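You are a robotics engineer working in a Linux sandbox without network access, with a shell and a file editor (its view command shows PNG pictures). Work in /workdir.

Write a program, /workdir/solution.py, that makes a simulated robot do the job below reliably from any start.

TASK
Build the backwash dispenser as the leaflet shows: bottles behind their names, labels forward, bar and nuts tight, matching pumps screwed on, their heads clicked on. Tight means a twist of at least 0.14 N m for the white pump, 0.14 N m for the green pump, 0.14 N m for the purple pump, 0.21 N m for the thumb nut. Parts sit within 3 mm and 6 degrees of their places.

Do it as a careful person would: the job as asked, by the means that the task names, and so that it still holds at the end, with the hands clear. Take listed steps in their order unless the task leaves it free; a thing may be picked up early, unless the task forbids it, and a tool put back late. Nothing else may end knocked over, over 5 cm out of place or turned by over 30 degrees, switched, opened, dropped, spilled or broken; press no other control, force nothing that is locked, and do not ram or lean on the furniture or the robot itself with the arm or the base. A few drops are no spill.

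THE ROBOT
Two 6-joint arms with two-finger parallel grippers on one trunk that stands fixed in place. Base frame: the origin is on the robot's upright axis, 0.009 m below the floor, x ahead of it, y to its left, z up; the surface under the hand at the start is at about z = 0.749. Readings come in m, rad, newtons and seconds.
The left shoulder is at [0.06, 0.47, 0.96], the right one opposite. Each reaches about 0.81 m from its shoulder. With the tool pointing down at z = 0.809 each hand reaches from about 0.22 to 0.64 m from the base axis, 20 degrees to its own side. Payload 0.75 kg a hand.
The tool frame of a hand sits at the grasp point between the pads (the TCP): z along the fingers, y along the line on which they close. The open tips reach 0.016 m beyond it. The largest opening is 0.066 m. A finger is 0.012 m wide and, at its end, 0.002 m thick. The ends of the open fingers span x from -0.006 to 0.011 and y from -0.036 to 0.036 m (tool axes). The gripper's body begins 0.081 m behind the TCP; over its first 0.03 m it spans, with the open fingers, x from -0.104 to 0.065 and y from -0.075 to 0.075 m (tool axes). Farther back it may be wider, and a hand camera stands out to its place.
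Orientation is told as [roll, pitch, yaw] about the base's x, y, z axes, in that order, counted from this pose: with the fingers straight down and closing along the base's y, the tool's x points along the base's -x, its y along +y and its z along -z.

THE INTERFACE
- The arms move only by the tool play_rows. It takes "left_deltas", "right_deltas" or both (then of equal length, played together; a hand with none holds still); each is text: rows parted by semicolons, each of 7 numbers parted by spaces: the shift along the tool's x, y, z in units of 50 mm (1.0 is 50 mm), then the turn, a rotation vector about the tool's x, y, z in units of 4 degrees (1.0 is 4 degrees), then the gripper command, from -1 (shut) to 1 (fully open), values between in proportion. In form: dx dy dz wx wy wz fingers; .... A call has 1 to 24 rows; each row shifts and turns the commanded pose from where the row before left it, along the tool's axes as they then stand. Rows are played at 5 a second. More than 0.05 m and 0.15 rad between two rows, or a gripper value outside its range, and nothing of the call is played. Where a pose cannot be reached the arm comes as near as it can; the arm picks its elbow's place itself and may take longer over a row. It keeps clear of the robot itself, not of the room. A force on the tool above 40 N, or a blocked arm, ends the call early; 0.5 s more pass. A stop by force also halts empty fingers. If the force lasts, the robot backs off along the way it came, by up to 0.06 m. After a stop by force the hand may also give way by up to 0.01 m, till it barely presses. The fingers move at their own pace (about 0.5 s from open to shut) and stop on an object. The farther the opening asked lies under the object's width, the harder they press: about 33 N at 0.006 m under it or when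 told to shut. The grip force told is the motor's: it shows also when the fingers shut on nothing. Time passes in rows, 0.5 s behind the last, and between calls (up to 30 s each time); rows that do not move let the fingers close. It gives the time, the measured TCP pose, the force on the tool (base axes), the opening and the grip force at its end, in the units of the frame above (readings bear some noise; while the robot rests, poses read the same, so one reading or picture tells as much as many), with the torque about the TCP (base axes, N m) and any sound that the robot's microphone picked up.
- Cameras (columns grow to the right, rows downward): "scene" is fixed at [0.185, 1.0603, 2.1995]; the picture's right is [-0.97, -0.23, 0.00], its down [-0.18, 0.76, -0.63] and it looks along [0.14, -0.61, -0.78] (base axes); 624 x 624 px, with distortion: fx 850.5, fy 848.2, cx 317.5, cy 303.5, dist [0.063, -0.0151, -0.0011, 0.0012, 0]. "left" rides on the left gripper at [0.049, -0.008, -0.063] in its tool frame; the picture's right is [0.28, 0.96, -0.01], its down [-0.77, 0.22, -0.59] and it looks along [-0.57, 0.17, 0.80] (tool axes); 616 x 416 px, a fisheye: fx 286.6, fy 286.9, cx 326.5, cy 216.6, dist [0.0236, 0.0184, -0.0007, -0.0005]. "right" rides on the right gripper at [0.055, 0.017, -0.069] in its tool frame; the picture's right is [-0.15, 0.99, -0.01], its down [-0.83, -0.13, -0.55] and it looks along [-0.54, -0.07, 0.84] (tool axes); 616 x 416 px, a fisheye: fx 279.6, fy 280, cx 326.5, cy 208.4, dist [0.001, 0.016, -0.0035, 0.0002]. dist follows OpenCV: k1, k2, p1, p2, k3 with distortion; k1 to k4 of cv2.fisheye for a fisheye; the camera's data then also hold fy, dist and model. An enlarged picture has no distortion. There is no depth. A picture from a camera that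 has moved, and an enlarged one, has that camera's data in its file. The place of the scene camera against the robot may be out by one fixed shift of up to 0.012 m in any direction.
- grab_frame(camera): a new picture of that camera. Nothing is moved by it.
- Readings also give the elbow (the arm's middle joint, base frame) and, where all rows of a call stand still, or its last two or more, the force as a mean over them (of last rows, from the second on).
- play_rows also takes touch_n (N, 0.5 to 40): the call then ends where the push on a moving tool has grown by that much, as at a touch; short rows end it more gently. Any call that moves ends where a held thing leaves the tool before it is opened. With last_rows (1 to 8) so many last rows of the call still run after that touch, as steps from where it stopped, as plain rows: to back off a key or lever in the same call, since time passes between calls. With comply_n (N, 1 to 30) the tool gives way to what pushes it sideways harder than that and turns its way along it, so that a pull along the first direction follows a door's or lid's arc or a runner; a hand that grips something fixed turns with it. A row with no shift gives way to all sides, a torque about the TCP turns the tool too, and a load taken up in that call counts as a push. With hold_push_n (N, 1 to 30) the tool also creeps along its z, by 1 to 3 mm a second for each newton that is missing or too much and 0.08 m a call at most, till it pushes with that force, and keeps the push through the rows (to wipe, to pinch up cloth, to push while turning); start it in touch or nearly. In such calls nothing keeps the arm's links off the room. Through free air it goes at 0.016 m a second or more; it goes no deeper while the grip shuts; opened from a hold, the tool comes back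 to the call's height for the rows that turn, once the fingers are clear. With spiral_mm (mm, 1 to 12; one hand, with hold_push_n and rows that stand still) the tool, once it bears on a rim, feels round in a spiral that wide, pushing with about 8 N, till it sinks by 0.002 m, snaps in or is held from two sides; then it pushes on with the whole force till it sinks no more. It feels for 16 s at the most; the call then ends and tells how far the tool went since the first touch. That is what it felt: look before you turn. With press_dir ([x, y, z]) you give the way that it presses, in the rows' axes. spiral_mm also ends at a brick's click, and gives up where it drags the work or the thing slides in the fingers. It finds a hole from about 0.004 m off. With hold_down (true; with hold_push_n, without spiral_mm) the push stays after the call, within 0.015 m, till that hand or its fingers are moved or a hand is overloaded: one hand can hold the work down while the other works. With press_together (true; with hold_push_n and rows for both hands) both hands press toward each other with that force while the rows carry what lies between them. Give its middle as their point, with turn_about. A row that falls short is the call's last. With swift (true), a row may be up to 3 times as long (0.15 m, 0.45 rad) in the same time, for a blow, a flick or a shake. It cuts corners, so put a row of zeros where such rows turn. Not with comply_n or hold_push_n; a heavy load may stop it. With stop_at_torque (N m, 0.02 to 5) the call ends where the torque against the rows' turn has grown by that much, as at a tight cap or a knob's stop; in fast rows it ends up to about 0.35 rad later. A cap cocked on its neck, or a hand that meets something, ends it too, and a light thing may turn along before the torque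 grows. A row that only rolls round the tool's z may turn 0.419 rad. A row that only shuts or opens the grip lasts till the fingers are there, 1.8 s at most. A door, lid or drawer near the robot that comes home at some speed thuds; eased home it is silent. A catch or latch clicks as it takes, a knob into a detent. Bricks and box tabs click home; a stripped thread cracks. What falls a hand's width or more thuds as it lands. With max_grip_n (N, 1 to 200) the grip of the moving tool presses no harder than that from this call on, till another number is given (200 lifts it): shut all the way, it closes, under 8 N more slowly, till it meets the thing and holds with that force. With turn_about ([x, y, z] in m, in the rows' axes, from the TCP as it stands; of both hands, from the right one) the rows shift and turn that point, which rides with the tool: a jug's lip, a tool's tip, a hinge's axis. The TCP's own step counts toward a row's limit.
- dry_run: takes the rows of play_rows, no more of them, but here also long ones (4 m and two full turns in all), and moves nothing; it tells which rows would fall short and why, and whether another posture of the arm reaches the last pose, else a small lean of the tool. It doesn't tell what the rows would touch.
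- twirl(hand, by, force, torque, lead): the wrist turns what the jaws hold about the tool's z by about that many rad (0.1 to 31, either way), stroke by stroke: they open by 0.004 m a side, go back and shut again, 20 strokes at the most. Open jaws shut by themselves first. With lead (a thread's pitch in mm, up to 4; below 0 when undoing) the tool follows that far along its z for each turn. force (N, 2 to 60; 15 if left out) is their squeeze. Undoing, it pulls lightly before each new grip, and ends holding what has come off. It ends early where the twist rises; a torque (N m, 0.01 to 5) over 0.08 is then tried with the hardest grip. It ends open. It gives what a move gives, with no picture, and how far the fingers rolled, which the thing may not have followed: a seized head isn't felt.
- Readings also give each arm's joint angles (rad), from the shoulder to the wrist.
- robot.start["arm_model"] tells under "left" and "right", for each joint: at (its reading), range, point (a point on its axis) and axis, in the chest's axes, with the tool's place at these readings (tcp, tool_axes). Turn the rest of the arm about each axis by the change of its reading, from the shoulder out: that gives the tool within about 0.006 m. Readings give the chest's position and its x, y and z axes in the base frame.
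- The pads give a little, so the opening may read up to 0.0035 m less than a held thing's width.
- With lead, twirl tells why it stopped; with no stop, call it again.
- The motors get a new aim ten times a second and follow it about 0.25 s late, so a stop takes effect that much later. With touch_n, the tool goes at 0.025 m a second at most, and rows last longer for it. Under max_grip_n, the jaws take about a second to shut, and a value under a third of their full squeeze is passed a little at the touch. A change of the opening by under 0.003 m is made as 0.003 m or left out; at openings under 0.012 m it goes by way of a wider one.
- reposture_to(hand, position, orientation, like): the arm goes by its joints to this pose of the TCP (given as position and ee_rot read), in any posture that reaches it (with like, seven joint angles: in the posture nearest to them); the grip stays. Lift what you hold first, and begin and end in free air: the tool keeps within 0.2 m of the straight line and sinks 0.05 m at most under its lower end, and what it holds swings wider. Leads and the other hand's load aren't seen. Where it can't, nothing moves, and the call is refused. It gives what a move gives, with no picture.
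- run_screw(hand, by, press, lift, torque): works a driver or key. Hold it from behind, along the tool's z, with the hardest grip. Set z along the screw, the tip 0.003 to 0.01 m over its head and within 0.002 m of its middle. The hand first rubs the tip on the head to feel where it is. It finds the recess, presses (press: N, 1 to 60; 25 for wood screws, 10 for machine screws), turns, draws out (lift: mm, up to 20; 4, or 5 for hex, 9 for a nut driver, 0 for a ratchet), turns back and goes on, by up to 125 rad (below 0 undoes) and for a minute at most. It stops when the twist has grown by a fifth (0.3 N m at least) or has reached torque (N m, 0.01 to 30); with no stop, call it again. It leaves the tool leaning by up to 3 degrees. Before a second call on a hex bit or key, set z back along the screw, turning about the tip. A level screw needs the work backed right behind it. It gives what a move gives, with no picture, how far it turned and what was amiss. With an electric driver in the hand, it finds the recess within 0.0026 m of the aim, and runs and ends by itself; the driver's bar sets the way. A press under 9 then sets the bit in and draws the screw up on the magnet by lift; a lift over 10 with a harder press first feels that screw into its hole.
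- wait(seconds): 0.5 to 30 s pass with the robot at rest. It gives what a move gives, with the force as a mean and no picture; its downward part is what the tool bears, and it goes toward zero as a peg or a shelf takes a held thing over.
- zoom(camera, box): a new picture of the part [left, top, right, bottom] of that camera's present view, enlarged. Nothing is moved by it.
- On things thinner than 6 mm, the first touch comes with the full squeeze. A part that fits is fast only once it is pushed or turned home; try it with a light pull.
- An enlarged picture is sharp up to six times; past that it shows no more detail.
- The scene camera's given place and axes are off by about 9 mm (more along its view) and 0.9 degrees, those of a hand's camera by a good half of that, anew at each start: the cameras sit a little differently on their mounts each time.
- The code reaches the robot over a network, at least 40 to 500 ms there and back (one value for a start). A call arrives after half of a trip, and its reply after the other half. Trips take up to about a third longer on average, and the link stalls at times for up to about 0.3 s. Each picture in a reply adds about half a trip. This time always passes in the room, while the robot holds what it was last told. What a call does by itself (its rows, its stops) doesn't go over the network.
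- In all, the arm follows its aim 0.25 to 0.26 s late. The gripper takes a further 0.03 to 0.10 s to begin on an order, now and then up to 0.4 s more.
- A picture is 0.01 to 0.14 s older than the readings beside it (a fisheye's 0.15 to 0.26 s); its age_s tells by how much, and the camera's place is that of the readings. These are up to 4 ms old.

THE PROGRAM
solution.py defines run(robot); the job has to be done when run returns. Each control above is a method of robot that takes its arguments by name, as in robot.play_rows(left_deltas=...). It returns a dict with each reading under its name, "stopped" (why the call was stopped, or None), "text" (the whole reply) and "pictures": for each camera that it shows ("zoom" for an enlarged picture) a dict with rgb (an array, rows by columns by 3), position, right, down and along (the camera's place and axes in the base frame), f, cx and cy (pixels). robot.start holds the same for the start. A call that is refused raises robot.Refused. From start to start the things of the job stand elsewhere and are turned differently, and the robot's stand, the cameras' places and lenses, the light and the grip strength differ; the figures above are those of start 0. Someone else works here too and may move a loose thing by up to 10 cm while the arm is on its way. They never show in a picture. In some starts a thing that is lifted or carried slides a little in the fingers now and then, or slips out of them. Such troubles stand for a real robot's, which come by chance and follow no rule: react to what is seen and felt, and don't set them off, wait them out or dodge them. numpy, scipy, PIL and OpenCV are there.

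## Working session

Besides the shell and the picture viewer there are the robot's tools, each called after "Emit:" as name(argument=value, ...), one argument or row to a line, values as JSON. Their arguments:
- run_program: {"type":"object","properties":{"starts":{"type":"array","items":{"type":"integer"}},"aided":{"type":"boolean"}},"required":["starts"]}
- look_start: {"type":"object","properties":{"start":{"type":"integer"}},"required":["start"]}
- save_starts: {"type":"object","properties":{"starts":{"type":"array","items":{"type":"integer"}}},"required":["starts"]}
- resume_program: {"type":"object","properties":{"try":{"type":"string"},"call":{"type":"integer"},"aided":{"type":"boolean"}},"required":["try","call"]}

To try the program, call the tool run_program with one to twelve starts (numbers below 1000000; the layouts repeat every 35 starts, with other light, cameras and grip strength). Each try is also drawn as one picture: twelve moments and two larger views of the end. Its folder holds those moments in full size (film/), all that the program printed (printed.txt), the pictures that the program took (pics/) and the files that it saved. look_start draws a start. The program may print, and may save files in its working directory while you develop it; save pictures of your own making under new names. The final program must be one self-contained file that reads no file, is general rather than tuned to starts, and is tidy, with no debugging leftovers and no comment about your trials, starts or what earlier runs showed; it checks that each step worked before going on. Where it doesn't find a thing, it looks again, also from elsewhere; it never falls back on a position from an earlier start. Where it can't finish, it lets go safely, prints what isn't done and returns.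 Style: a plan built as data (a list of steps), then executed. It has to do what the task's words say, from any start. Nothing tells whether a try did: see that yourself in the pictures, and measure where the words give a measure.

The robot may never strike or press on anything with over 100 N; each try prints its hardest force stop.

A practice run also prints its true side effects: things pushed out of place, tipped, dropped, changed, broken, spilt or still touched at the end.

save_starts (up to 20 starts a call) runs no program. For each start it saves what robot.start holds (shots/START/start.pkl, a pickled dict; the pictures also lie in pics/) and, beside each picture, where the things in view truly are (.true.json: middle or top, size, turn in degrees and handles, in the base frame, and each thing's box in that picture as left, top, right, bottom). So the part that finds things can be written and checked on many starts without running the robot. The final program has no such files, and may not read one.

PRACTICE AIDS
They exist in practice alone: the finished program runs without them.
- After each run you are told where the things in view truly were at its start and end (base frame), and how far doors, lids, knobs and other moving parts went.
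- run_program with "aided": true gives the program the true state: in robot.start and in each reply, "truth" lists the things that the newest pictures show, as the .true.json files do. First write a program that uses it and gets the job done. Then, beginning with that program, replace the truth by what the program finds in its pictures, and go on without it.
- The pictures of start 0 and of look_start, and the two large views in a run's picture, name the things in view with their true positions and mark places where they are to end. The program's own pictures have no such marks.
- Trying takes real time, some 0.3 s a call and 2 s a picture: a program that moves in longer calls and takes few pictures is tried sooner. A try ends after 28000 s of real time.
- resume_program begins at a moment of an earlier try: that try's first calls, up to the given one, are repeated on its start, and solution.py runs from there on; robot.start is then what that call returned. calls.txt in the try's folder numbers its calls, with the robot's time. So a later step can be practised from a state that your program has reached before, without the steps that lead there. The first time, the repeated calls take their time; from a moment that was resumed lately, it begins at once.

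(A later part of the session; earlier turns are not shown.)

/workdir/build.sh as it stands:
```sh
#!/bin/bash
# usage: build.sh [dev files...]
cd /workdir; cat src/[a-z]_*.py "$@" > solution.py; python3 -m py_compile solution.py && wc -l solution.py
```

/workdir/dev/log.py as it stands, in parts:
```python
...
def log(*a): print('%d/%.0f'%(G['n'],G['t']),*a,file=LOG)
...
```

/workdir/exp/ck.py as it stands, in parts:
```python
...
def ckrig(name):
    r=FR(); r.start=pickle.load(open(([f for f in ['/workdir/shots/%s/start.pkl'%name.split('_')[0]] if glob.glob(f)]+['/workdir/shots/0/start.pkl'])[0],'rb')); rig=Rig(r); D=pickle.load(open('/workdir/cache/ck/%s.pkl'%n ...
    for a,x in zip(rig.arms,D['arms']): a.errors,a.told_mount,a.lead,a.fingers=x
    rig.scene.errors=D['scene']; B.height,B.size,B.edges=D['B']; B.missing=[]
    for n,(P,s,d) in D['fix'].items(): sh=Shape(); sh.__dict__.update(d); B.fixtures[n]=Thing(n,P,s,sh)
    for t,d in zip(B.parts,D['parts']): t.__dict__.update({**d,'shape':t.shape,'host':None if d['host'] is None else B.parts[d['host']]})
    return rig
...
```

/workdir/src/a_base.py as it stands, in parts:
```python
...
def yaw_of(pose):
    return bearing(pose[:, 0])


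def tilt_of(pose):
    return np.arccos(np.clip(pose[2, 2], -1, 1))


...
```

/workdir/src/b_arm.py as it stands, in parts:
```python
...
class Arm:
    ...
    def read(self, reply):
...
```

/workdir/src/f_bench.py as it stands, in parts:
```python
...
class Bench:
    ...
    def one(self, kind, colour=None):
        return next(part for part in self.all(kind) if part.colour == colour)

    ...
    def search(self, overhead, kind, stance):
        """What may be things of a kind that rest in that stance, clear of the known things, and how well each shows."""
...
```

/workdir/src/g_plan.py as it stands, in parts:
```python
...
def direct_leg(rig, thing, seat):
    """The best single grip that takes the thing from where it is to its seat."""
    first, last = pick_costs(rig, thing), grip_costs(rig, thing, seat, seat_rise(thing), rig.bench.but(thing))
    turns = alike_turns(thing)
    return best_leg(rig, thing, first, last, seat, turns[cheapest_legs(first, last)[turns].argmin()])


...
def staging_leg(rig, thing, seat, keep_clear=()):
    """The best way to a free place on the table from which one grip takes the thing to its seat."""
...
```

```bash
cd /workdir && ./build.sh dev/log.py && cat > exp/t10.py <<'E'
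exec(open('/workdir/exp/ck.py').read())
import time,re
for s in sys.argv[1:]:
    L=open(sorted(glob.glob('/workdir/runs/*_start%s/log.txt'%s))[-1]).read(); t=float(re.search(r'/(\d+) STEP 7',L).group(1))
    f=min(glob.glob('/workdir/cache/ck/%s_*.pkl'%s),key=lambda f:abs(float(f.split('_')[-1][:-4])-t)); rig=ckrig(f.split('/')[-1][:-4]); b=rig.bench.one('bar'); t0=time.time()
    for leg in direct_leg(rig,b,b.seat),staging_leg(rig,b,b.seat):
        if leg.arm: print(s,leg.arm.hand,'cost %.1f off %.0f lean %.1f'%(leg.cost,leg.grip[0,3]*1e3,np.pi-tilt_of(leg.grip)),leg.goal[:3,3]*1e3,'%.0f'%np.degrees(yaw_of(leg.goal)),'%.1fs'%(time.time()-t0))
E
python3 exp/t10.py 72 74 76 77 78 80 81 82 83 84 85 86
```

```text
2648 solution.py
72 left cost 0.4 off -1 lean 0.2 [366.6   8.2 849.6] 91 1.0s
72 left cost 0.9 off -3 lean 0.0 [545. 500. 750.] 180 1.0s
74 left cost 3.0 off -3 lean 0.0 [312.7 -33.9 833.3] -114 1.4s
74 left cost 3.0 off -3 lean 0.0 [445.  150.  734.2] 105 1.4s
76 left cost 3.7 off 0 lean 0.3 [384.3 -35.3 828.9] -59 1.2s
76 left cost 3.2 off -3 lean 0.0 [445.  150.  729.2] 98 1.2s
77 left cost inf off 3 lean 0.0 [350.5  -9.7 839.6] -57 1.3s
77 left cost 4.3 off -73 lean 0.0 [420.  200.  734.2] 90 1.3s
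78 right cost 9.1 off -72 lean 0.5 [ 468.7 -371.2  861.6] 72 0.8s
78 left cost 8.6 off 70 lean 0.3 [520.    0.  751.8] 90 0.8s
80 left cost 3.9 off -1 lean 0.2 [374.5 -33.1 833.7] 81 1.2s
80 left cost 3.1 off -3 lean 0.0 [470.  175.  733.1] 105 1.2s
81 left cost 2.9 off -3 lean 0.0 [337.1 -14.  832.9] -91 1.2s
81 left cost 2.7 off -3 lean 0.0 [445.  175.  739.1] 165 1.2s
82 left cost 3.3 off 1 lean 0.2 [370.7 -19.5 844. ] -55 1.2s
82 left cost 2.8 off 3 lean 0.0 [445.  175.  748.9] 0 1.2s
83 left cost 3.4 off -2 lean 0.1 [348.7 -30.1 843.3] 86 1.2s
83 left cost 3.0 off -3 lean 0.0 [470.  175.  747.8] 112 1.2s
84 left cost 2.1 off -3 lean 0.0 [341.2  34.2 844.5] 69 1.4s
84 left cost 2.5 off -3 lean 0.0 [420.  250.  746.7] 165 1.4s
85 left cost 2.7 off 2 lean 0.1 [358.9 -11.9 846.9] -84 1.2s
85 left cost 2.4 off 3 lean 0.0 [445.  150.  737.8] -75 1.2s
86 left cost 4.6 off -0 lean 0.3 [360.3 -58.1 845.9] 145 1.1s
86 left cost 3.2 off -3 lean 0.0 [420.  125.  747.4] 105 1.1s
```

Emit:
run_program(
  starts=[77,80,87,88,89,90,91,92,93,94,95,96],
  aided=true,
)

```text
start 77: the program ran to its end; ended at 1845 s after 1302 calls; force stops 0; side effects: none; picture: runs/048_start77/film.png
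truly, at the start (base frame, m): dispenser base middle [0.42, 0.029, 0.798], turned -90.0 degrees; white shampoo bottle middle [0.528, 0.204, 0.796], turned 97.0 degrees; green conditioner bottle middle [0.386, 0.329, 0.796], turned -81.0 degrees; purple toner bottle middle [0.461, 0.355, 0.796], turned -110.0 degrees; locking bar middle [0.253, 0.357, 0.752], turned -58.0 degrees; white pump middle [0.452, -0.387, 0.813], turned -32.0 degrees; white pump head middle [0.259, -0.364, 0.747], turned -110.0 degrees; green pump middle [0.463, -0.324, 0.813], turned 37.0 degrees; green pump head middle [0.358, -0.178, 0.747], turned 103.0 degrees; purple pump middle [0.473, -0.262, 0.813], turned -100.0 degrees; purple pump head middle [0.245, -0.303, 0.747], turned -72.0 degrees; thumb nut middle [0.283, -0.135, 0.743], turned -134.0 degrees; thumb nut middle [0.327, -0.268, 0.743], turned 124.0 degrees; pump stand middle [0.463, -0.324, 0.787], turned -100.0 degrees; bar rest middle [0.255, 0.356, 0.742], turned -71.0 degrees; leaflet middle [0.693, -0.095, 0.872], turned -97.0 degrees
truly, at the end (base frame, m): dispenser base middle [0.347, -0.008, 0.798], turned -56.0 degrees; white shampoo bottle middle [0.306, 0.056, 0.809], turned -56.0 degrees; green conditioner bottle middle [0.348, -0.007, 0.809], turned -56.0 degrees; purple toner bottle middle [0.39, -0.071, 0.809], turned -57.0 degrees; locking bar middle [0.347, -0.008, 0.844], turned -56.0 degrees; white pump middle [0.306, 0.056, 0.83], turned -162.0 degrees; white pump head middle [0.296, 0.05, 0.893], turned -57.0 degrees; green pump middle [0.348, -0.007, 0.83], turned -42.0 degrees; green pump head middle [0.338, -0.013, 0.893], turned -56.0 degrees; purple pump middle [0.39, -0.071, 0.83], turned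 169.0 degrees; purple pump head middle [0.38, -0.077, 0.893], turned -57.0 degrees; thumb nut middle [0.425, -0.126, 0.855], turned -168.0 degrees; thumb nut middle [0.27, 0.11, 0.855], turned 50.0 degrees

start 80: the program ran to its end; ended at 732 s after 356 calls; force stops 0; side effects: none; picture: runs/048_start80/film.png
truly, at the start (base frame, m): dispenser base middle [0.47, -0.015, 0.793], turned -81.0 degrees; white shampoo bottle middle [0.333, 0.335, 0.792], turned -100.0 degrees; green conditioner bottle middle [0.472, 0.227, 0.792], turned -74.0 degrees; purple toner bottle middle [0.564, 0.414, 0.792], turned -113.0 degrees; locking bar middle [0.288, 0.147, 0.749], turned 95.0 degrees; white pump middle [0.522, -0.352, 0.808], turned 58.0 degrees; white pump head middle [0.257, -0.255, 0.744], turned -53.0 degrees; green pump middle [0.561, -0.4, 0.808], turned -20.0 degrees; green pump head middle [0.234, -0.314, 0.744], turned -103.0 degrees; purple pump middle [0.484, -0.305, 0.808], turned 14.0 degrees; purple pump head middle [0.371, -0.447, 0.744], turned -58.0 degrees; thumb nut middle [0.304, -0.088, 0.741], turned -107.0 degrees; thumb nut middle [0.352, -0.239, 0.741], turned -113.0 degrees; bar rest middle [0.29, 0.149, 0.74], turned -102.0 degrees; pump stand middle [0.522, -0.352, 0.783], turned -51.0 degrees; leaflet middle [0.715, -0.054, 0.865], turned -74.0 degrees
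truly, at the end (base frame, m): dispenser base middle [0.47, -0.015, 0.793], turned -81.0 degrees; white shampoo bottle middle [0.333, 0.335, 0.792], turned -100.0 degrees; green conditioner bottle middle [0.472, 0.227, 0.792], turned -74.0 degrees; purple toner bottle middle [0.564, 0.414, 0.792], turned -113.0 degrees; locking bar middle [0.288, 0.147, 0.749], turned 95.0 degrees; white pump middle [0.522, -0.352, 0.808], turned 58.0 degrees; white pump head middle [0.257, -0.255, 0.744], turned -53.0 degrees; green pump middle [0.561, -0.4, 0.808], turned -20.0 degrees; green pump head middle [0.234, -0.314, 0.744], turned -103.0 degrees; purple pump middle [0.484, -0.305, 0.808], turned 14.0 degrees; purple pump head middle [0.371, -0.447, 0.744], turned -58.0 degrees; thumb nut middle [0.308, -0.164, 0.747], turned -31.0 degrees; thumb nut middle [0.37, -0.274, 0.741], turned -121.0 degrees
While trying to bring the base within reach: the nut slipped out of the fingers.
While trying to bring the base within reach: the nut is not where it was.
While trying to bring the base within reach: no grip gets at the fallen nut.
While trying to bring the base within reach: no grip gets at the fallen nut.
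While trying to bring the base within reach: no grip gets at the fallen nut.
While trying to bring the base within reach: no grip gets at the fallen nut.
While trying to bring the base within reach: no grip gets at the fallen nut.
While trying to bring the base within reach: no grip gets at the fallen nut.
Stopped: too many tries went wrong. Not done: bring the base within reach; read the names on the base; stand the white bottle behind its name; stand the green bottle behind its name; stand the purple bottle behind its name; lay the locking bar on; screw thumb nut 1 tight; screw thumb nut 2 tight; screw the white pump tight; screw the green pump tight; screw the purple pump tight; click the white head on; click the green head on; click the purple head on

start 87: the program ran to its end; ended at 2313 s after 1712 calls; force stops 0; side effects: none; picture: runs/048_start87/film.png
truly, at the start (base frame, m): dispenser base middle [0.587, -0.038, 0.81], turned 80.0 degrees; white shampoo bottle middle [0.577, 0.369, 0.809], turned -76.0 degrees; green conditioner bottle middle [0.65, 0.295, 0.809], turned -112.0 degrees; purple toner bottle middle [0.545, 0.201, 0.809], turned 105.0 degrees; locking bar middle [0.464, 0.236, 0.762], turned -112.0 degrees; white pump middle [0.606, -0.421, 0.826], turned -96.0 degrees; white pump head middle [0.353, -0.162, 0.758], turned -33.0 degrees; green pump middle [0.652, -0.375, 0.826], turned -80.0 degrees; green pump head middle [0.445, -0.405, 0.758], turned -133.0 degrees; purple pump middle [0.698, -0.328, 0.826], turned -167.0 degrees; purple pump head middle [0.367, -0.327, 0.758], turned -83.0 degrees; thumb nut middle [0.412, -0.193, 0.754], turned -105.0 degrees; thumb nut middle [0.407, -0.268, 0.754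], turned -76.0 degrees; bar rest middle [0.463, 0.232, 0.753], turned -95.0 degrees
truly, at the end (base frame, m): dispenser base middle [0.368, -0.018, 0.81], turned 92.0 degrees; white shampoo bottle middle [0.37, -0.097, 0.822], turned 91.0 degrees; green conditioner bottle middle [0.368, -0.017, 0.822], turned 91.0 degrees; purple toner bottle middle [0.367, 0.061, 0.822], turned 91.0 degrees; locking bar middle [0.368, -0.017, 0.858], turned 92.0 degrees; white pump middle [0.37, -0.097, 0.844], turned 17.0 degrees; white pump head middle [0.382, -0.096, 0.908], turned 91.0 degrees; green pump middle [0.368, -0.017, 0.844], turned 35.0 degrees; green pump head middle [0.38, -0.017, 0.908], turned 91.0 degrees; purple pump middle [0.367, 0.061, 0.844], turned -56.0 degrees; purple pump head middle [0.378, 0.062, 0.908], turned 94.0 degrees; thumb nut middle [0.372, -0.163, 0.869], turned 7.0 degrees; thumb nut middle [0.364, 0.128, 0.869], turned -84.0 degrees
While trying to lay the locking bar on: the bar slipped out of the fingers.
While trying to click the green head on: the green head isn't clicked on.

start 88: the program ran to its end; ended at 1981 s after 1322 calls; force stops 0; side effects: none; picture: runs/048_start88/film.png
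truly, at the start (base frame, m): dispenser base middle [0.481, -0.073, 0.793], turned 164.0 degrees; white shampoo bottle middle [0.622, 0.25, 0.792], turned -111.0 degrees; green conditioner bottle middle [0.535, 0.328, 0.792], turned -12.0 degrees; purple toner bottle middle [0.492, 0.142, 0.792], turned -70.0 degrees; locking bar middle [0.347, 0.284, 0.751], turned -68.0 degrees; white pump middle [0.569, -0.323, 0.807], turned 78.0 degrees; white pump head middle [0.438, -0.489, 0.747], turned 24.0 degrees; green pump middle [0.597, -0.435, 0.807], turned -126.0 degrees; green pump head middle [0.436, -0.239, 0.747], turned 120.0 degrees; purple pump middle [0.583, -0.379, 0.807], turned 102.0 degrees; purple pump head middle [0.46, -0.419, 0.747], turned -117.0 degrees; thumb nut middle [0.305, -0.234, 0.744], turned 77.0 degrees; thumb nut middle [0.343, -0.278, 0.744], turned -37.0 degrees; pump stand middle [0.583, -0.379, 0.784], turned -76.0 degrees; bar rest middle [0.352, 0.281, 0.743], turned -56.0 degrees; leaflet middle [0.782, -0.009, 0.867], turned -76.0 degrees
truly, at the end (base frame, m): dispenser base middle [0.326, -0.021, 0.793], turned 117.0 degrees; white shampoo bottle middle [0.357, -0.082, 0.803], turned 117.0 degrees; green conditioner bottle middle [0.326, -0.022, 0.803], turned 117.0 degrees; purple toner bottle middle [0.295, 0.04, 0.803], turned 117.0 degrees; locking bar middle [0.326, -0.021, 0.835], turned -63.0 degrees; white pump middle [0.357, -0.082, 0.823], turned 135.0 degrees; white pump head middle [0.366, -0.078, 0.879], turned 116.0 degrees; green pump middle [0.326, -0.022, 0.823], turned -50.0 degrees; green pump head middle [0.335, -0.018, 0.879], turned 117.0 degrees; purple pump middle [0.295, 0.04, 0.823], turned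 174.0 degrees; purple pump head middle [0.304, 0.045, 0.879], turned 117.0 degrees; thumb nut middle [0.269, 0.093, 0.845], turned -12.0 degrees; thumb nut middle [0.383, -0.135, 0.845], turned 86.0 degrees
While trying to click the purple head on: the purple head doesn't sit right.
While trying to click the purple head on: the purple head doesn't sit right.

start 89: the program ran to its end; ended at 1977 s after 1363 calls; force stops 0; side effects: none; picture: runs/048_start89/film.png
truly, at the start (base frame, m): dispenser base middle [0.465, 0.002, 0.806], turned -178.0 degrees; white shampoo bottle middle [0.528, 0.271, 0.805], turned -124.0 degrees; green conditioner bottle middle [0.48, 0.112, 0.805], turned -148.0 degrees; purple toner bottle middle [0.593, 0.332, 0.805], turned -107.0 degrees; locking bar middle [0.361, 0.313, 0.759], turned 114.0 degrees; white pump middle [0.584, -0.293, 0.822], turned 131.0 degrees; white pump head middle [0.519, -0.165, 0.755], turned -32.0 degrees; green pump middle [0.589, -0.356, 0.822], turned 163.0 degrees; green pump head middle [0.388, -0.212, 0.755], turned -91.0 degrees; purple pump middle [0.594, -0.42, 0.822], turned 49.0 degrees; purple pump head middle [0.341, -0.362, 0.755], turned -120.0 degrees; thumb nut middle [0.311, -0.111, 0.751], turned -101.0 degrees; thumb nut middle [0.461, -0.315, 0.751], turned -83.0 degrees; bar rest middle [0.362, 0.315, 0.75], turned -61.0 degrees; pump stand middle [0.589, -0.356, 0.795], turned -86.0 degrees
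truly, at the end (base frame, m): dispenser base middle [0.309, -0.026, 0.806], turned -82.0 degrees; white shampoo bottle middle [0.299, 0.05, 0.817], turned -82.0 degrees; green conditioner bottle middle [0.308, -0.027, 0.817], turned -82.0 degrees; purple toner bottle middle [0.32, -0.102, 0.817], turned -82.0 degrees; locking bar middle [0.309, -0.026, 0.853], turned 98.0 degrees; white pump middle [0.299, 0.05, 0.839], turned -52.0 degrees; white pump head middle [0.288, 0.049, 0.902], turned -83.0 degrees; green pump middle [0.308, -0.027, 0.839], turned -25.0 degrees; green pump head middle [0.297, -0.028, 0.902], turned -82.0 degrees; purple pump middle [0.32, -0.102, 0.839], turned -132.0 degrees; purple pump head middle [0.309, -0.104, 0.902], turned -82.0 degrees; thumb nut middle [0.328, -0.167, 0.863], turned -57.0 degrees; thumb nut middle [0.29, 0.115, 0.863], turned 150.0 degrees

start 90: the program ran to its end; ended at 2067 s after 1535 calls; force stops 0; side effects: none; picture: runs/048_start90/film.png
truly, at the start (base frame, m): dispenser base middle [0.438, -0.057, 0.789], turned -4.0 degrees; white shampoo bottle middle [0.578, 0.185, 0.788], turned -70.0 degrees; green conditioner bottle middle [0.703, 0.295, 0.788], turned -124.0 degrees; purple toner bottle middle [0.587, 0.326, 0.788], turned -64.0 degrees; locking bar middle [0.431, 0.297, 0.747], turned -116.0 degrees; white pump middle [0.563, -0.215, 0.804], turned -127.0 degrees; white pump head middle [0.448, -0.271, 0.742], turned 157.0 degrees; green pump middle [0.558, -0.273, 0.804], turned -80.0 degrees; green pump head middle [0.344, -0.353, 0.742], turned 93.0 degrees; purple pump middle [0.553, -0.332, 0.804], turned 174.0 degrees; purple pump head middle [0.38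, -0.254, 0.742], turned -68.0 degrees; thumb nut middle [0.342, -0.17, 0.739], turned -103.0 degrees; thumb nut middle [0.499, -0.406, 0.739], turned -115.0 degrees; bar rest middle [0.435, 0.297, 0.738], turned -134.0 degrees; pump stand middle [0.558, -0.273, 0.78], turned -95.0 degrees
truly, at the end (base frame, m): dispenser base middle [0.321, -0.032, 0.789], turned 86.0 degrees; white shampoo bottle middle [0.316, -0.102, 0.799], turned 86.0 degrees; green conditioner bottle middle [0.321, -0.032, 0.799], turned 86.0 degrees; purple toner bottle middle [0.326, 0.038, 0.799], turned 86.0 degrees; locking bar middle [0.32, -0.032, 0.832], turned 86.0 degrees; white pump middle [0.316, -0.102, 0.819], turned 26.0 degrees; white pump head middle [0.326, -0.103, 0.877], turned 86.0 degrees; green pump middle [0.321, -0.032, 0.819], turned 100.0 degrees; green pump head middle [0.331, -0.033, 0.877], turned 86.0 degrees; purple pump middle [0.326, 0.038, 0.819], turned 3.0 degrees; purple pump head middle [0.336, 0.037, 0.877], turned 86.0 degrees; thumb nut middle [0.33, 0.097, 0.842], turned -134.0 degrees; thumb nut middle [0.312, -0.162, 0.842], turned 82.0 degrees
While trying to click the green head on: the green head isn't clicked on.

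start 91: the program ran to its end; ended at 2631 s after 1648 calls; force stops 0; side effects: none; picture: runs/048_start91/film.png
truly, at the start (base frame, m): dispenser base middle [0.436, -0.011, 0.797], turned -162.0 degrees; white shampoo bottle middle [0.635, 0.226, 0.796], turned -113.0 degrees; green conditioner bottle middle [0.573, 0.139, 0.796], turned 119.0 degrees; purple toner bottle middle [0.626, 0.325, 0.796], turned -97.0 degrees; locking bar middle [0.383, 0.273, 0.752], turned 87.0 degrees; white pump middle [0.454, -0.34, 0.812], turned -90.0 degrees; white pump head middle [0.33, -0.319, 0.747], turned 105.0 degrees; green pump middle [0.446, -0.402, 0.812], turned 110.0 degrees; green pump head middle [0.271, -0.231, 0.747], turned -26.0 degrees; purple pump middle [0.463, -0.279, 0.812], turned -23.0 degrees; purple pump head middle [0.361, -0.272, 0.747], turned 75.0 degrees; thumb nut middle [0.415, -0.154, 0.744], turned -65.0 degrees; thumb nut middle [0.263, -0.429, 0.744], turned -133.0 degrees; pump stand middle [0.454, -0.34, 0.787], turned -98.0 degrees; bar rest middle [0.385, 0.277, 0.743], turned -87.0 degrees; leaflet middle [0.73, -0.1, 0.864], turned -97.0 degrees
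truly, at the end (base frame, m): dispenser base middle [0.307, -0.046, 0.797], turned -88.0 degrees; white shampoo bottle middle [0.304, 0.028, 0.808], turned -88.0 degrees; green conditioner bottle middle [0.307, -0.045, 0.808], turned -88.0 degrees; purple toner bottle middle [0.311, -0.12, 0.808], turned -88.0 degrees; locking bar middle [0.306, -0.046, 0.843], turned -88.0 degrees; white pump middle [0.304, 0.028, 0.829], turned -61.0 degrees; white pump head middle [0.293, 0.028, 0.89], turned -87.0 degrees; green pump middle [0.307, -0.045, 0.829], turned 152.0 degrees; green pump head middle [0.297, -0.046, 0.89], turned -88.0 degrees; purple pump middle [0.311, -0.12, 0.829], turned -19.0 degrees; purple pump head middle [0.3, -0.121, 0.89], turned -87.0 degrees; thumb nut middle [0.313, -0.184, 0.853], turned -109.0 degrees; thumb nut middle [0.301, 0.092, 0.853], turned 119.0 degrees
While trying to lay the locking bar on: the bar won't go in.

start 92: the program ran to its end; ended at 2112 s after 1402 calls; force stops 0; side effects: none; picture: runs/048_start92/film.png
truly, at the start (base frame, m): dispenser base middle [0.486, -0.151, 0.801], turned -93.0 degrees; white shampoo bottle middle [0.568, 0.198, 0.799], turned -111.0 degrees; green conditioner bottle middle [0.555, 0.112, 0.799], turned -84.0 degrees; purple toner bottle middle [0.503, 0.285, 0.799], turned 179.0 degrees; locking bar middle [0.356, 0.096, 0.751], turned 82.0 degrees; white pump middle [0.505, -0.498, 0.816], turned 163.0 degrees; white pump head middle [0.403, -0.505, 0.748], turned 85.0 degrees; green pump middle [0.549, -0.449, 0.816], turned -167.0 degrees; green pump head middle [0.309, -0.405, 0.748], turned -61.0 degrees; purple pump middle [0.592, -0.4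, 0.816], turned -145.0 degrees; purple pump head middle [0.345, -0.539, 0.748], turned -138.0 degrees; thumb nut middle [0.261, -0.241, 0.744], turned -95.0 degrees; thumb nut middle [0.243, -0.396, 0.744], turned -99.0 degrees; bar rest middle [0.355, 0.095, 0.742], turned -106.0 degrees; pump stand middle [0.549, -0.449, 0.789], turned -132.0 degrees
truly, at the end (base frame, m): dispenser base middle [0.38, -0.073, 0.801], turned -33.0 degrees; white shampoo bottle middle [0.314, -0.029, 0.812], turned -33.0 degrees; green conditioner bottle middle [0.38, -0.073, 0.812], turned -33.0 degrees; purple toner bottle middle [0.448, -0.116, 0.812], turned -33.0 degrees; locking bar middle [0.382, -0.073, 0.849], turned -33.0 degrees; white pump middle [0.314, -0.029, 0.834], turned -20.0 degrees; white pump head middle [0.308, -0.039, 0.899], turned -34.0 degrees; green pump middle [0.38, -0.073, 0.834], turned -22.0 degrees; green pump head middle [0.374, -0.082, 0.899], turned -33.0 degrees; purple pump middle [0.448, -0.116, 0.834], turned -7.0 degrees; purple pump head middle [0.442, -0.126, 0.899], turned -33.0 degrees; thumb nut middle [0.258, 0.007, 0.859], turned -128.0 degrees; thumb nut middle [0.503, -0.153, 0.859], turned -120.0 degrees

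start 93: the program ran to its end; ended at 2152 s after 1632 calls; force stops 0; side effects: none; picture: runs/048_start93/film.png
truly, at the start (base frame, m): dispenser base middle [0.438, -0.034, 0.792], turned 9.0 degrees; white shampoo bottle middle [0.494, 0.347, 0.791], turned -94.0 degrees; green conditioner bottle middle [0.427, 0.078, 0.791], turned -178.0 degrees; purple toner bottle middle [0.586, 0.307, 0.791], turned -137.0 degrees; locking bar middle [0.353, 0.289, 0.75], turned -104.0 degrees; white pump middle [0.452, -0.284, 0.806], turned -18.0 degrees; white pump head middle [0.375, -0.164, 0.745], turned -79.0 degrees; green pump middle [0.459, -0.4, 0.806], turned -160.0 degrees; green pump head middle [0.353, -0.253, 0.745], turned -92.0 degrees; purple pump middle [0.455, -0.342, 0.806], turned 96.0 degrees; purple pump head middle [0.269, -0.326, 0.745], turned -79.0 degrees; thumb nut middle [0.322, -0.191, 0.742], turned -89.0 degrees; thumb nut middle [0.226, -0.225, 0.742], turned -57.0 degrees; pump stand middle [0.455, -0.342, 0.782], turned -86.0 degrees; bar rest middle [0.357, 0.291, 0.741], turned -93.0 degrees
truly, at the end (base frame, m): dispenser base middle [0.341, -0.015, 0.792], turned -58.0 degrees; white shampoo bottle middle [0.304, 0.044, 0.802], turned -58.0 degrees; green conditioner bottle middle [0.341, -0.015, 0.802], turned -59.0 degrees; purple toner bottle middle [0.378, -0.074, 0.802], turned -59.0 degrees; locking bar middle [0.341, -0.016, 0.835], turned 122.0 degrees; white pump middle [0.304, 0.044, 0.822], turned -67.0 degrees; white pump head middle [0.296, 0.039, 0.88], turned -58.0 degrees; green pump middle [0.341, -0.015, 0.822], turned -132.0 degrees; green pump head middle [0.332, -0.02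, 0.879], turned -58.0 degrees; purple pump middle [0.378, -0.074, 0.822], turned 97.0 degrees; purple pump head middle [0.37, -0.08, 0.879], turned -59.0 degrees; thumb nut middle [0.409, -0.126, 0.844], turned 32.0 degrees; thumb nut middle [0.273, 0.095, 0.844], turned -38.0 degrees
While trying to lay the locking bar on: the bar won't go in.

start 94: the program ran to its end; ended at 1944 s after 1381 calls; force stops 0; side effects: none; picture: runs/048_start94/film.png
truly, at the start (base frame, m): dispenser base middle [0.545, -0.038, 0.798], turned -108.0 degrees; white shampoo bottle middle [0.4, 0.201, 0.796], turned -99.0 degrees; green conditioner bottle middle [0.41, 0.305, 0.796], turned -90.0 degrees; purple toner bottle middle [0.537, 0.421, 0.796], turned -22.0 degrees; locking bar middle [0.314, 0.314, 0.751], turned -86.0 degrees; white pump middle [0.579, -0.326, 0.813], turned -29.0 degrees; white pump head middle [0.48, -0.296, 0.746], turned -68.0 degrees; green pump middle [0.554, -0.267, 0.813], turned 111.0 degrees; green pump head middle [0.278, -0.309, 0.746], turned -105.0 degrees; purple pump middle [0.605, -0.385, 0.813], turned -112.0 degrees; purple pump head middle [0.469, -0.385, 0.746], turned -55.0 degrees; thumb nut middle [0.323, -0.194, 0.742], turned -91.0 degrees; thumb nut middle [0.416, -0.158, 0.742], turned -75.0 degrees; pump stand middle [0.579, -0.326, 0.787], turned -67.0 degrees; bar rest middle [0.314, 0.314, 0.741], turned -91.0 degrees
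truly, at the end (base frame, m): dispenser base middle [0.361, -0.025, 0.798], turned -62.0 degrees; white shampoo bottle middle [0.325, 0.043, 0.809], turned -62.0 degrees; green conditioner bottle middle [0.361, -0.024, 0.809], turned -62.0 degrees; purple toner bottle middle [0.398, -0.094, 0.809], turned -62.0 degrees; locking bar middle [0.361, -0.027, 0.845], turned 118.0 degrees; white pump middle [0.325, 0.043, 0.831], turned -46.0 degrees; white pump head middle [0.315, 0.038, 0.895], turned -62.0 degrees; green pump middle [0.361, -0.024, 0.831], turned 82.0 degrees; green pump head middle [0.352, -0.03, 0.894], turned -61.0 degrees; purple pump middle [0.398, -0.094, 0.831], turned -135.0 degrees; purple pump head middle [0.388, -0.099, 0.894], turned -62.0 degrees; thumb nut middle [0.293, 0.101, 0.855], turned -46.0 degrees; thumb nut middle [0.429, -0.152, 0.855], turned 167.0 degrees

start 95: the program ran to its end; ended at 2387 s after 1512 calls; force stops 0; side effects: none; picture: runs/048_start95/film.png
truly, at the start (base frame, m): dispenser base middle [0.503, -0.137, 0.795], turned -31.0 degrees; white shampoo bottle middle [0.604, 0.065, 0.794], turned -137.0 degrees; green conditioner bottle middle [0.675, 0.186, 0.794], turned 114.0 degrees; purple toner bottle middle [0.646, 0.324, 0.794], turned -100.0 degrees; locking bar middle [0.483, 0.145, 0.745], turned 77.0 degrees; white pump middle [0.579, -0.376, 0.812], turned 121.0 degrees; white pump head middle [0.419, -0.289, 0.742], turned -106.0 degrees; green pump middle [0.588, -0.442, 0.812], turned -103.0 degrees; green pump head middle [0.397, -0.422, 0.742], turned -110.0 degrees; purple pump middle [0.57, -0.31, 0.812], turned 54.0 degrees; purple pump head middle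 [0.386, -0.49, 0.742], turned 111.0 degrees; thumb nut middle [0.473, -0.267, 0.738], turned -74.0 degrees; thumb nut middle [0.33, -0.241, 0.738], turned -83.0 degrees; bar rest middle [0.478, 0.144, 0.736], turned -113.0 degrees
truly, at the end (base frame, m): dispenser base middle [0.366, -0.098, 0.795], turned -97.0 degrees; white shampoo bottle middle [0.376, -0.018, 0.807], turned -96.0 degrees; green conditioner bottle middle [0.366, -0.098, 0.807], turned -98.0 degrees; purple toner bottle middle [0.357, -0.178, 0.807], turned -97.0 degrees; locking bar middle [0.366, -0.097, 0.845], turned -97.0 degrees; white pump middle [0.376, -0.018, 0.83], turned -144.0 degrees; white pump head middle [0.364, -0.017, 0.896], turned -96.0 degrees; green pump middle [0.366, -0.098, 0.83], turned 13.0 degrees; green pump head middle [0.354, -0.096, 0.896], turned -97.0 degrees; purple pump middle [0.357, -0.178, 0.83], turned 145.0 degrees; purple pump head middle [0.345, -0.177, 0.896], turned -97.0 degrees; thumb nut middle [0.384, 0.05, 0.855], turned 97.0 degrees; thumb nut middle [0.348, -0.246, 0.855], turned -165.0 degrees

start 96: the program ran to its end; ended at 1806 s after 1293 calls; force stops 0; side effects: none; picture: runs/048_start96/film.png
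truly, at the start (base frame, m): dispenser base middle [0.456, -0.101, 0.792], turned -91.0 degrees; white shampoo bottle middle [0.379, 0.195, 0.79], turned -25.0 degrees; green conditioner bottle middle [0.413, 0.34, 0.79], turned -83.0 degrees; purple toner bottle middle [0.502, 0.096, 0.79], turned 99.0 degrees; locking bar middle [0.286, 0.188, 0.749], turned 84.0 degrees; white pump middle [0.475, -0.381, 0.806], turned -178.0 degrees; white pump head middle [0.308, -0.349, 0.744], turned -61.0 degrees; green pump middle [0.505, -0.496, 0.806], turned -7.0 degrees; green pump head middle [0.277, -0.463, 0.744], turned -128.0 degrees; purple pump middle [0.49, -0.439, 0.806], turned -130.0 degrees; purple pump head middle [0.375, -0.395, 0.744], turned 127.0 degrees; thumb nut middle [0.262, -0.229, 0.74], turned -63.0 degrees; thumb nut middle [0.359, -0.271, 0.74], turned 109.0 degrees; bar rest middle [0.289, 0.189, 0.74], turned -89.0 degrees; pump stand middle [0.49, -0.439, 0.782], turned -75.0 degrees; leaflet middle [0.724, -0.139, 0.864], turned -90.0 degrees
truly, at the end (base frame, m): dispenser base middle [0.33, -0.033, 0.792], turned -107.0 degrees; white shampoo bottle middle [0.35, 0.035, 0.802], turned -107.0 degrees; green conditioner bottle middle [0.33, -0.033, 0.802], turned -107.0 degrees; purple toner bottle middle [0.309, -0.101, 0.802], turned -107.0 degrees; locking bar middle [0.329, -0.033, 0.835], turned 73.0 degrees; white pump middle [0.35, 0.035, 0.822], turned -98.0 degrees; white pump head middle [0.34, 0.038, 0.88], turned -107.0 degrees; green pump middle [0.33, -0.033, 0.822], turned 177.0 degrees; green pump head middle [0.32, -0.03, 0.88], turned -105.0 degrees; purple pump middle [0.309, -0.101, 0.822], turned 28.0 degrees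; purple pump head middle [0.299, -0.098, 0.88], turned -108.0 degrees; thumb nut middle [0.291, -0.159, 0.845], turned -130.0 degrees; thumb nut middle [0.368, 0.093, 0.845], turned 39.0 degrees
```

```bash
cd /workdir && W=220 N=14 ./lg 048 80 95 190 'nut|EXC|!!' ; echo; grep -E "lower|yawfix|EXC|!!|pick" runs/048_start91/log.txt | grep -B28 "won't go in" | sed -E 's/ +/ /g' | cut -c1-200 | tail -30
```

```text
96 fit#2 nut 0.85 [-0.1 -0.2 -0.1 0.5 -2.1 1.2] [351. -240.9 762.6] y0.1 t0.4 T[350 -240 770] y-113 t1
98 fit#3 nut 0.82 [-0.1 -0. -0. -5.7 6.5 -0.4] [368.8 -276. 767.9] y-7.5 t0.8 T[368 -275 775] y-120 t0
110 fit#4 nut 0.84 [-0.4 0.3 0.4 0. 0. -0.] [370.9 -274.7 733.1] y-8.2 t0.0 T[370 -274 741] y-121 t0
110 pick nut right lean 0.0 cost 0.7 r 0.45->0.34 to [320. -250. 732.7] y-67.5 t0.0
116 fit#5 nut 0.82 [0.4 0.1 -0.4 0. 0. -0.] [305.9 -89.2 733.] y-0.0 t0.0 T[304 -88 741] y-107 t0
133 fit#6 nut 0.80 [0.4 0.2 0.5 -4. 0.1 1.7] [308.3 -89.7 763.6] y-0.1 t0.5 T[307 -89 771] y-107 t0
134 !! stopped in row 7 (right hand): the held thing left the tool
135 EXC Setback the nut slipped out of the fingers
167 fit#9 nut 0.02 NO [-3.3 1.7 0.1 0. 0. -0.] [316.7 -248.3 732.8] y-67.5 t0.0 T[370 -274 741] y-121 t0
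167 fit#10 nut 0.72 [0.1 0.1 0.2 0. 0. -0.] [371.1 -274.6 733.3] y-8.2 t0.0 T[370 -274 741] y-121 t0
167 found nut [582.9 462.7 745.7] y-110.4 t89.9 s0.981
167 pick nut left lean 0.4 cost 8.1 r 0.52->0.45 to [510. 530. 745.9] y0.0 t90.0
172 fit#20 nut 0.11 NO [2.3 7.2 -0.4 0. -0. -1.7] [585.3 469.9 745.3] y-110.5 t89.9 T[308 -164 747] y-31 t90
172 EXC in recover Setback the nut is not where it was

459/752 lower m12.0 1.0/21.2 0.8/15.8 0.5/14.9 0.5/14.8 1.0/12.7 0.5/10.8 1.1/8.9 0.4/6.3 0.9/3.9 0.6/-0.0 F [1.6 0.4 3.5]
500/810 lower m20.9 2.0/35.5 1.5/32.0 0.7/28.7 0.4/26.4 0.9/24.0 0.7/23.9 0.4/24.0 1.4/21.6 0.4/21.5 1.0/21.3 1.1/19.8 0.3/18.6 0.5/16.2 0.8/12.7 0.3/11.6 0.6/10.6 0.8/6.8 0.3/4.3 0.5/1.6 1.4/1.5 2.3/
505/816 pick bar left lean 0.1 cost 3.0 r 0.38->0.57 to [309.8 -47.4 842.2] y92.8 t0.0
522/845 lower m12.0 0.9/21.4 0.2/18.4 0.6/15.5 0.8/13.8 0.6/13.0 0.6/10.7 0.2/8.6 0.1/6.5 1.1/4.1 0.8/1.0 0.3/-1.1 F [-7.2 4.5 2.6]
543/872 lower m0.0 0.3/11.7 0.3/9.5 0.7/6.7 0.3/4.5 0.7/4.5 0.3/2.4 0.5/1.1 0.6/-1.0 F [ 1.4 -3.7 2.5]
544/874 yawfix 6.3
554/885 lower m27.9 0.2/32.1 0.3/31.5 0.7/30.0 1.0/28.6 1.1/28.6 0.3/28.3 0.3/27.0 0.4/27.1 0.9/27.1 0.6/27.0 0.3/27.0 F [ 6.9 -11.5 10.2]
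561/892 lower m0.0 2.4/4.9 1.0/4.5 0.3/3.2 1.0/0.5 F [ 8. -16.2 -0.6]
562/894 yawfix -3.2
572/905 lower m27.9 1.0/33.3 0.2/32.1 0.6/28.8 0.2/28.8 0.8/28.8 0.4/28.3 0.4/28.2 0.7/28.3 0.4/28.2 0.4/28.3 0.4/28.3 F [ 6.5 -14.9 4.1]
584/919 lower m0.0 2.3/10.9 2.1/12.9 0.6/9.4 0.4/7.1 0.9/2.3 0.2/2.4 0.8/2.4 0.5/1.1 0.1/-0.8 F [ 3.5 -7.3 2.4]
585/920 yawfix 7.3
597/933 lower m27.9 0.1/32.0 0.2/32.0 0.4/30.7 0.6/29.0 0.6/28.2 0.6/28.2 0.6/28.2 0.6/28.3 0.5/28.3 0.4/28.3 0.2/28.2 0.3/28.2 0.3/28.2 F [ 6.1 -12.7 10.6]
603/940 lower m0.0 2.2/3.7 1.5/4.1 1.9/-0.4 F [ 7.5 -18.3 -0.8]
604/941 yawfix 3.5
616/955 lower m27.9 2.0/32.6 0.4/31.9 0.7/31.7 0.4/30.6 0.2/28.8 0.7/28.7 0.8/28.6 0.2/27.7 0.2/27.1 0.3/27.1 0.4/27.1 1.1/27.1 0.6/27.1 F [ 6.7 -13.8 4.7]
626/966 lower m0.0 1.6/14.0 0.4/9.7 0.2/6.5 0.7/6.0 1.3/6.1 1.0/1.1 0.7/0.0 F [ 5.5 -11. -2. ]
627/967 yawfix 0.9
639/981 lower m27.9 0.7/33.0 0.6/33.2 1.2/33.2 0.7/29.9 0.3/29.5 0.4/29.0 0.5/29.1 0.4/29.0 0.2/28.9 0.8/29.1 0.6/29.1 0.2/29.0 0.2/29.1 F [ 5.3 -12.6 4.5]
651/994 lower m0.0 0.5/15.0 0.6/10.4 0.3/8.6 1.2/8.7 0.7/6.7 0.4/3.5 0.0/3.0 0.5/3.1 0.5/0.4 F [ 2.9 -4.2 2.5]
652/995 yawfix 9.7
665/1010 lower m27.9 0.6/32.1 0.6/31.5 0.5/31.5 0.6/30.7 0.7/30.4 1.2/30.2 0.9/30.0 0.1/29.0 1.6/27.0 0.7/27.2 1.0/26.9 1.1/27.0 1.0/26.9 1.2/26.8 F [ 5.2 -11.3 10. ]
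673/1019 lower m0.0 2.1/8.1 0.5/4.9 0.7/2.0 0.5/2.1 0.1/0.1 F [ 5. -9.4 1.1]
674/1020 yawfix -3.5
688/1036 lower m27.9 0.1/33.0 0.1/31.3 0.2/30.7 0.9/30.7 0.9/30.5 0.1/29.5 0.8/27.9 0.4/28.1 0.7/28.0 0.5/28.0 0.5/28.0 0.5/27.8 0.2/27.7 0.1/27.8 0.4/27.8 F [ 5.4 -11.6 7.8]
698/1047 lower m0.0 1.1/13.7 0.0/9.7 0.4/6.1 0.1/3.3 0.5/3.3 0.4/2.1 0.8/-0.4 F [ 5.7 -12.3 -1.7]
699/1048 yawfix 7.7
712/1062 lower m27.9 0.7/32.5 0.4/32.9 0.8/29.7 0.5/29.6 0.5/28.3 0.6/28.3 0.6/28.3 0.6/28.3 0.6/28.3 0.5/28.3 0.3/28.4 0.1/28.4 0.1/28.4 0.4/28.4 F [ 4.2 -11.8 7.5]
715/1064 EXC Setback the bar won't go in
```

```bash
cd /workdir && W=170 N=16 ./lg 048 91 500 580 'fit|MOVED|grasp' ; echo; W=250 N=20 ./lg 048 91 745 900 'bar|base|lower m27' | tail -12; echo; grep -n "won't go in" runs/048_start93/log.txt; grep "STEP 7" runs/048_start93/log.txt
```

```text
504 fit#52 base 0.62 [-0.6 -0.1 0.3 0. 0. 1.6] [309.8 -47.4 739.6] y-87.2 t0.0 T[307 -46 797] y-87 t0
505 fit#53 purple bottle 0.84 [-1.5 0.9 -0.1 1.9 8. -4.9] [314.1 -123.2 751.7] y-87.1 t0.2 T[311 -121 808] y-87 t0
511 fit#54 bar 0.86 [-0.1 -0.5 -1.5 0. 0. 3.3] [384.6 271.6 750.6] y87.4 t0.0 T[383 273 752] y87 t0
523 grasp w40.8 g33 [385. 269.2 762.9] T[384 273 752] y87 t0
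526 fit#55 bar 0.88 [0.2 0.1 0.1 0.5 6. -1.] [383.2 273.2 781.] y87.4 t0.5 T[381 275 783] y87 t0
528 fit#56 base 0.75 [0.1 3.1 0.1 0. 0. -3.4] [309.8 -44.3 739.7] y-87.4 t0.0 T[307 -46 797] y-87 t0
529 fit#57 bar 0.86 [0.4 -0.2 -0. -0.7 4. 0.3] [372.7 -9.9 907.6] y93.0 t0.7 T[370 -8 909] y93 t1
534 fit#58 base 0.73 [-0. 0.1 0.2 0. 0. -1.1] [309.8 -44.2 740.] y-87.5 t0.0 T[307 -46 797] y-87 t0
534 fit#59 base 0.69 [-0. -0. 0. 0. 0. 0.4] [309.8 -44.2 740.] y-87.5 t0.0 T[307 -46 797] y-87 t0
535 fit#60 bar 0.81 [-0.1 -0.2 -0.2 0.3 0.2 -0.6] [310.5 -45.2 895.8] y92.5 t0.3 T[308 -43 897] y92 t1
556 fit#61 base 0.68 [-0.1 -0. 0. 0. 0. -0.1] [309.7 -44.2 739.1] y-87.5 t0.0 T[307 -46 797] y-87 t0
557 fit#62 bar 0.81 [0.2 0. 0.4 -3.5 1.4 -1.5] [308.4 -42.1 881.3] y92.7 t1.3 T[306 -40 883] y93 t1
574 fit#63 base 0.70 [-0.2 -0.4 0. 0. 0. 0.5] [309.5 -44.6 739.5] y-87.4 t0.0 T[307 -46 797] y-87 t0
575 fit#64 bar 0.83 [0.1 -0.3 0.6 4.7 -3.4 -0.4] [309.1 -44. 886.8] y92.3 t0.6 T[307 -42 889] y92 t1

759 pick bar left lean 0.1 cost 3.5 r 0.38->0.57 to [310.4 -46.8 842.9] y-87.4 t0.0
764 fit#89 bar 0.83 [-1.4 1.1 -0.4 0. 0. 4.5] [384. 272.2 751.1] y87.5 t0.0 T[383 272 752] y87 t0
780 fit#90 bar 0.87 [-0.3 0.3 -0.6 4.9 -3.7 -3.9] [383.1 273.6 779.6] y87.2 t0.5 T[382 274 781] y87 t0
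785 fit#91 base 0.78 [-0.1 -0.5 -0.3 0. 0. 0.9] [310.3 -47.3 740.] y-87.3 t0.0 T[307 -46 797] y-87 t0
786 fit#92 bar 0.85 [0. 0.5 0.1 3. 4.7 1.1] [385.8 67.8 913.] y-87.5 t0.1 T[383 69 914] y-88 t1
793 fit#93 base 0.71 [-0.5 -0.1 -0.4 0. 0. -2.8] [309.8 -47.4 739.6] y-87.5 t0.0 T[307 -46 797] y-87 t0
793 fit#94 base 0.63 [-0.1 0.1 -0. 0. 0. -0.4] [309.7 -47.3 739.6] y-87.5 t0.0 T[307 -46 797] y-87 t0
794 fit#95 bar 0.84 [0. -0.1 -0.3 -0.4 -0.7 0.6] [310.7 -46.1 892.9] y-87.2 t0.6 T[308 -44 894] y-87 t1
817 lower m27.9 0.4/30.9 0.2/30.4 0.3/28.4 0.6/28.1 0.2/27.2 0.1/25.4 0.5/23.2 0.1/20.5 0.8/19.8 0.1/15.5 0.4/13.2 0.6/10.7 0.3/6.3 0.1/5.6 F [5.7 -10.8 10.3]
821 fit#96 base 0.66 [0.1 -0.1 -0. 0. 0. 0.7] [309.7 -47.3 739.5] y-87.5 t0.0 T[307 -46 797] y-87 t0
822 fit#97 bar 0.81 [-0.3 -0.3 -5.7 30.3 23.4 -4.3] [309.3 -47.6 841.1] y-87.4 t0.3 T[307 -46 843] y-87 t0
822 seated bar True [-0.4 -0.2 -1. -1.7 5.6 0.8]

213:726/953 EXC Setback the bar won't go in
505/652 STEP 7 lay the locking bar on cpu43
771/1014 STEP 7 lay the locking bar on cpu48
```

```bash
cd /workdir && W=170 N=9 ./lg 048 93 498 560 'fit|MOVED|grasp'; python3 - <<'E'
import cv2,numpy as np
ims=[cv2.imread('/workdir/runs/048_start91/f%03d.jpg'%k) for k in (56,59)]
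cv2.imwrite('/tmp/m.jpg',cv2.resize(np.hstack(ims),None,fx=1.9,fy=1.9,interpolation=cv2.INTER_CUBIC))
E
cat src/e_fit.py | sed -n 1,105p
```

```text
504 fit#51 base 0.70 [0.3 0.7 0.4 0. 0. -0.1] [360.8 -19.2 734.9] y-60.5 t0.0 T[353 -17 792] y-60 t0
505 fit#52 purple bottle 0.85 [-1.7 -3.2 0.4 -36. 27.4 -18.2] [395.8 -80.5 746.8] y-61.1 t0.6 T[389 -79 802] y-61 t0
514 fit#53 bar 0.85 [0.4 -0.1 0.9 0. 0. -2.] [360.8 286.2 745.8] y75.4 t0.0 T[353 289 750] y-104 t0
526 grasp w38.6 g33 [361.5 283.8 758.6] T[354 288 750] y-104 t0
529 fit#54 bar 0.86 [0.2 -0.1 0.7 -1.7 6.3 -0.2] [360.5 288.5 775.5] y75.8 t0.6 T[353 291 779] y-104 t0
532 fit#55 base 0.77 [-0.9 -2.1 0.1 0. 0. 0.2] [359.9 -21.3 735.] y-60.5 t0.0 T[353 -17 792] y-60 t0
533 fit#56 bar 0.85 [-0.1 -0.1 -0. -1.8 4.5 0.3] [342.3 97.6 893.4] y119.5 t0.7 T[335 100 896] y-60 t1
540 fit#57 base 0.75 [0.1 -0. -0.2 0. 0. 0.9] [360. -21.3 734.8] y-60.5 t0.0 T[353 -17 792] y-60 t0
540 fit#58 base 0.65 [-0.1 -0. -0. 0. 0. -0.1] [359.9 -21.4 734.8] y-60.5 t0.0 T[353 -17 792] y-60 t0


# ---------------------------------------------------------------- fitting shapes to pictures

FAINT = 0.02  # the step in log brightness per pixel that counts as half an edge
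DRAWS = np.random.default_rng(0).standard_normal((1500, 7))
DRAWS[0] = 0


def outline(thing, view, others):
    """The thing's visible edge points: pixels, normals, and how its shift, turn and size move them across the edge."""
    local = thing.shape.edges(thing.inner(view.eye))
    points = thing.outer(local)
    seen = view.sees(points, [thing, *others])
    points = points[seen]
    pixels = view.project(points)
    along = unit(view.project(thing.outer(local + 1e-4 * thing.shape.tangents)[seen]) - pixels)
    normals = along[:, ::-1] * [1, -1]
    depth = (points - view.eye) @ view.pose[:3, 2]
    slope = np.c_[normals * view.f, -np.sum(normals * (pixels - view.centre), 1)] @ view.pose[:3, :3].T / depth[:, None]
    lever = points - thing.place
    return pixels, normals, np.c_[slope, np.cross(lever, slope), np.sum(lever * slope, 1)]


def edge_profiles(view, pixels, normals, reach):
    """The strength of edges that run square to each normal, at whole pixels from -reach to reach."""
    offsets = np.arange(-reach - 1, reach + 2)
    grid = pixels[:, None, None] + normals[:, None, None] * offsets[:, None, None] \
        + (normals[:, ::-1] * [1, -1])[:, None, None] * np.array([-1, 1])[:, None]
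    values = sample(view.log, grid)
    middle = values[:, :, 0] + values[:, :, 1]
    across, along = norm(middle[:, 2:] - middle[:, :-2]) / 4, norm(values[:, 1:-1, 0] - values[:, 1:-1, 1]) / 2
    return np.maximum(across - along, 0)


def nearest_edges(view, pixels, normals, reach):
    """How far along each normal the likeliest edge lies, and how clear it is (0 to 1)."""
    strength = edge_profiles(view, pixels, normals, reach + 1)
    before, middle, after = strength[:, :-2], strength[:, 1:-1], strength[:, 2:]
    offsets = np.arange(-reach, reach + 1)
    merit = np.sqrt(middle) * ((middle >= before) & (middle > after)) * np.exp(-(offsets / (reach + 1)) ** 2)
    at = np.arange(len(pixels)), merit.argmax(1)
    fine = 0.5 * (after[at] - before[at]) / np.maximum(2 * middle[at] - before[at] - after[at], 1e-6)
    clear = middle[at] ** 2 / (middle[at] ** 2 + FAINT ** 2) * (merit[at] > 0)
    return offsets[at[1]] + np.clip(fine, -0.5, 0.5), clear


def leeway(across, height, yaw=0.0, tilt=0.0, size=0.0):
    return np.diag([across, across, height, tilt, tilt, yaw, size])


def fit(thing, views, spread, others=()):
    """Move the thing, within about spread, to where its edges lie on those in the views.

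    Gives the share of its visible edges that the views bear out.
    """
    pose, size = thing.pose, thing.size
    others = [other for other in others if other is not thing and norm(other.place - pose[:3, 3]) < 0.3]

    def outlines(amounts):
        change = spread @ amounts
        thing.pose, thing.size = nudged(pose, change[:6]), size * (1 + change[6])
        found = [(view, *outline(thing, view, others)) for view in views]
        return [entry for entry in found if len(entry[1]) >= 12]

    amounts = np.zeros(7)
    found = outlines(amounts)
    views = [entry[0] for entry in found]
    if not views:
        return 0.0
    every = sum(len(entry[1]) for entry in found) // 300 + 1
    effect = np.vstack([entry[3][::every] for entry in found]) @ spread
    doubt = np.median(norm(effect))
    reach = int(np.clip(4 * doubt, 6, 80))
    profiles = np.vstack([edge_profiles(v, pixels[::every], normals[::every], reach) for v, pixels, normals, _ in found])
    profiles = profiles / (profiles + 2 * FAINT)
    votes = np.concatenate([np.full(len(entry[1][::every]), sum(norm(v.eye - entry[0].eye) < 0.001 for v in views) ** -0.7)
                            for entry in found])
    votes = votes / votes.sum()
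    trials, scatter = 1.3 * DRAWS, np.eye(7)
    for _ in range(6):
        merit = ndimage.gaussian_filter1d(profiles, max(0.25 * np.median(norm(effect @ scatter)), 0.5), axis=1)
        columns = np.clip(trials @ effect.T + reach + 0.5, 0, 2 * reach).astype(int)
        best = trials[np.argsort(0.001 * np.sum(trials ** 2, 1) - merit[np.arange(len(merit)), columns] @ votes)[:20]]
        scatter = 0.6 * np.linalg.cholesky(np.cov(best.T) + 1e-4 * np.eye(7))
        trials = np.repeat(best, len(DRAWS) // 20, axis=0) + DRAWS @ scatter.T
    amounts = best[0]
    support = 0.0
    for width in (0.0012, 0.0008, 0.0006, 0.0005, 0.0005):
        normal, pull, borne, expected = np.eye(7), -amounts, 0.0, 1e-9
        for view, pixels, normals, effect in outlines(amounts):
            detail = np.median(norm(effect[:, :3]))
            offset, clear = nearest_edges(view, pixels, normals, 2 + int(width * detail))
            noise = 0.5 + 0.25 * width * detail
            weight = clear / (1 + (offset / noise) ** 2) / (1.5 * noise) ** 2
            effect = effect @ spread
            normal, pull = normal + effect.T * weight @ effect, pull + effect.T @ (weight * offset)
            borne += detail * np.sum(clear * np.exp(-(offset / (2 * noise)) ** 2))
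            expected += detail * len(clear)
        amounts, support = amounts + np.linalg.solve(normal, pull), borne / expected
    outlines(amounts)
    return support


class Overhead:
```

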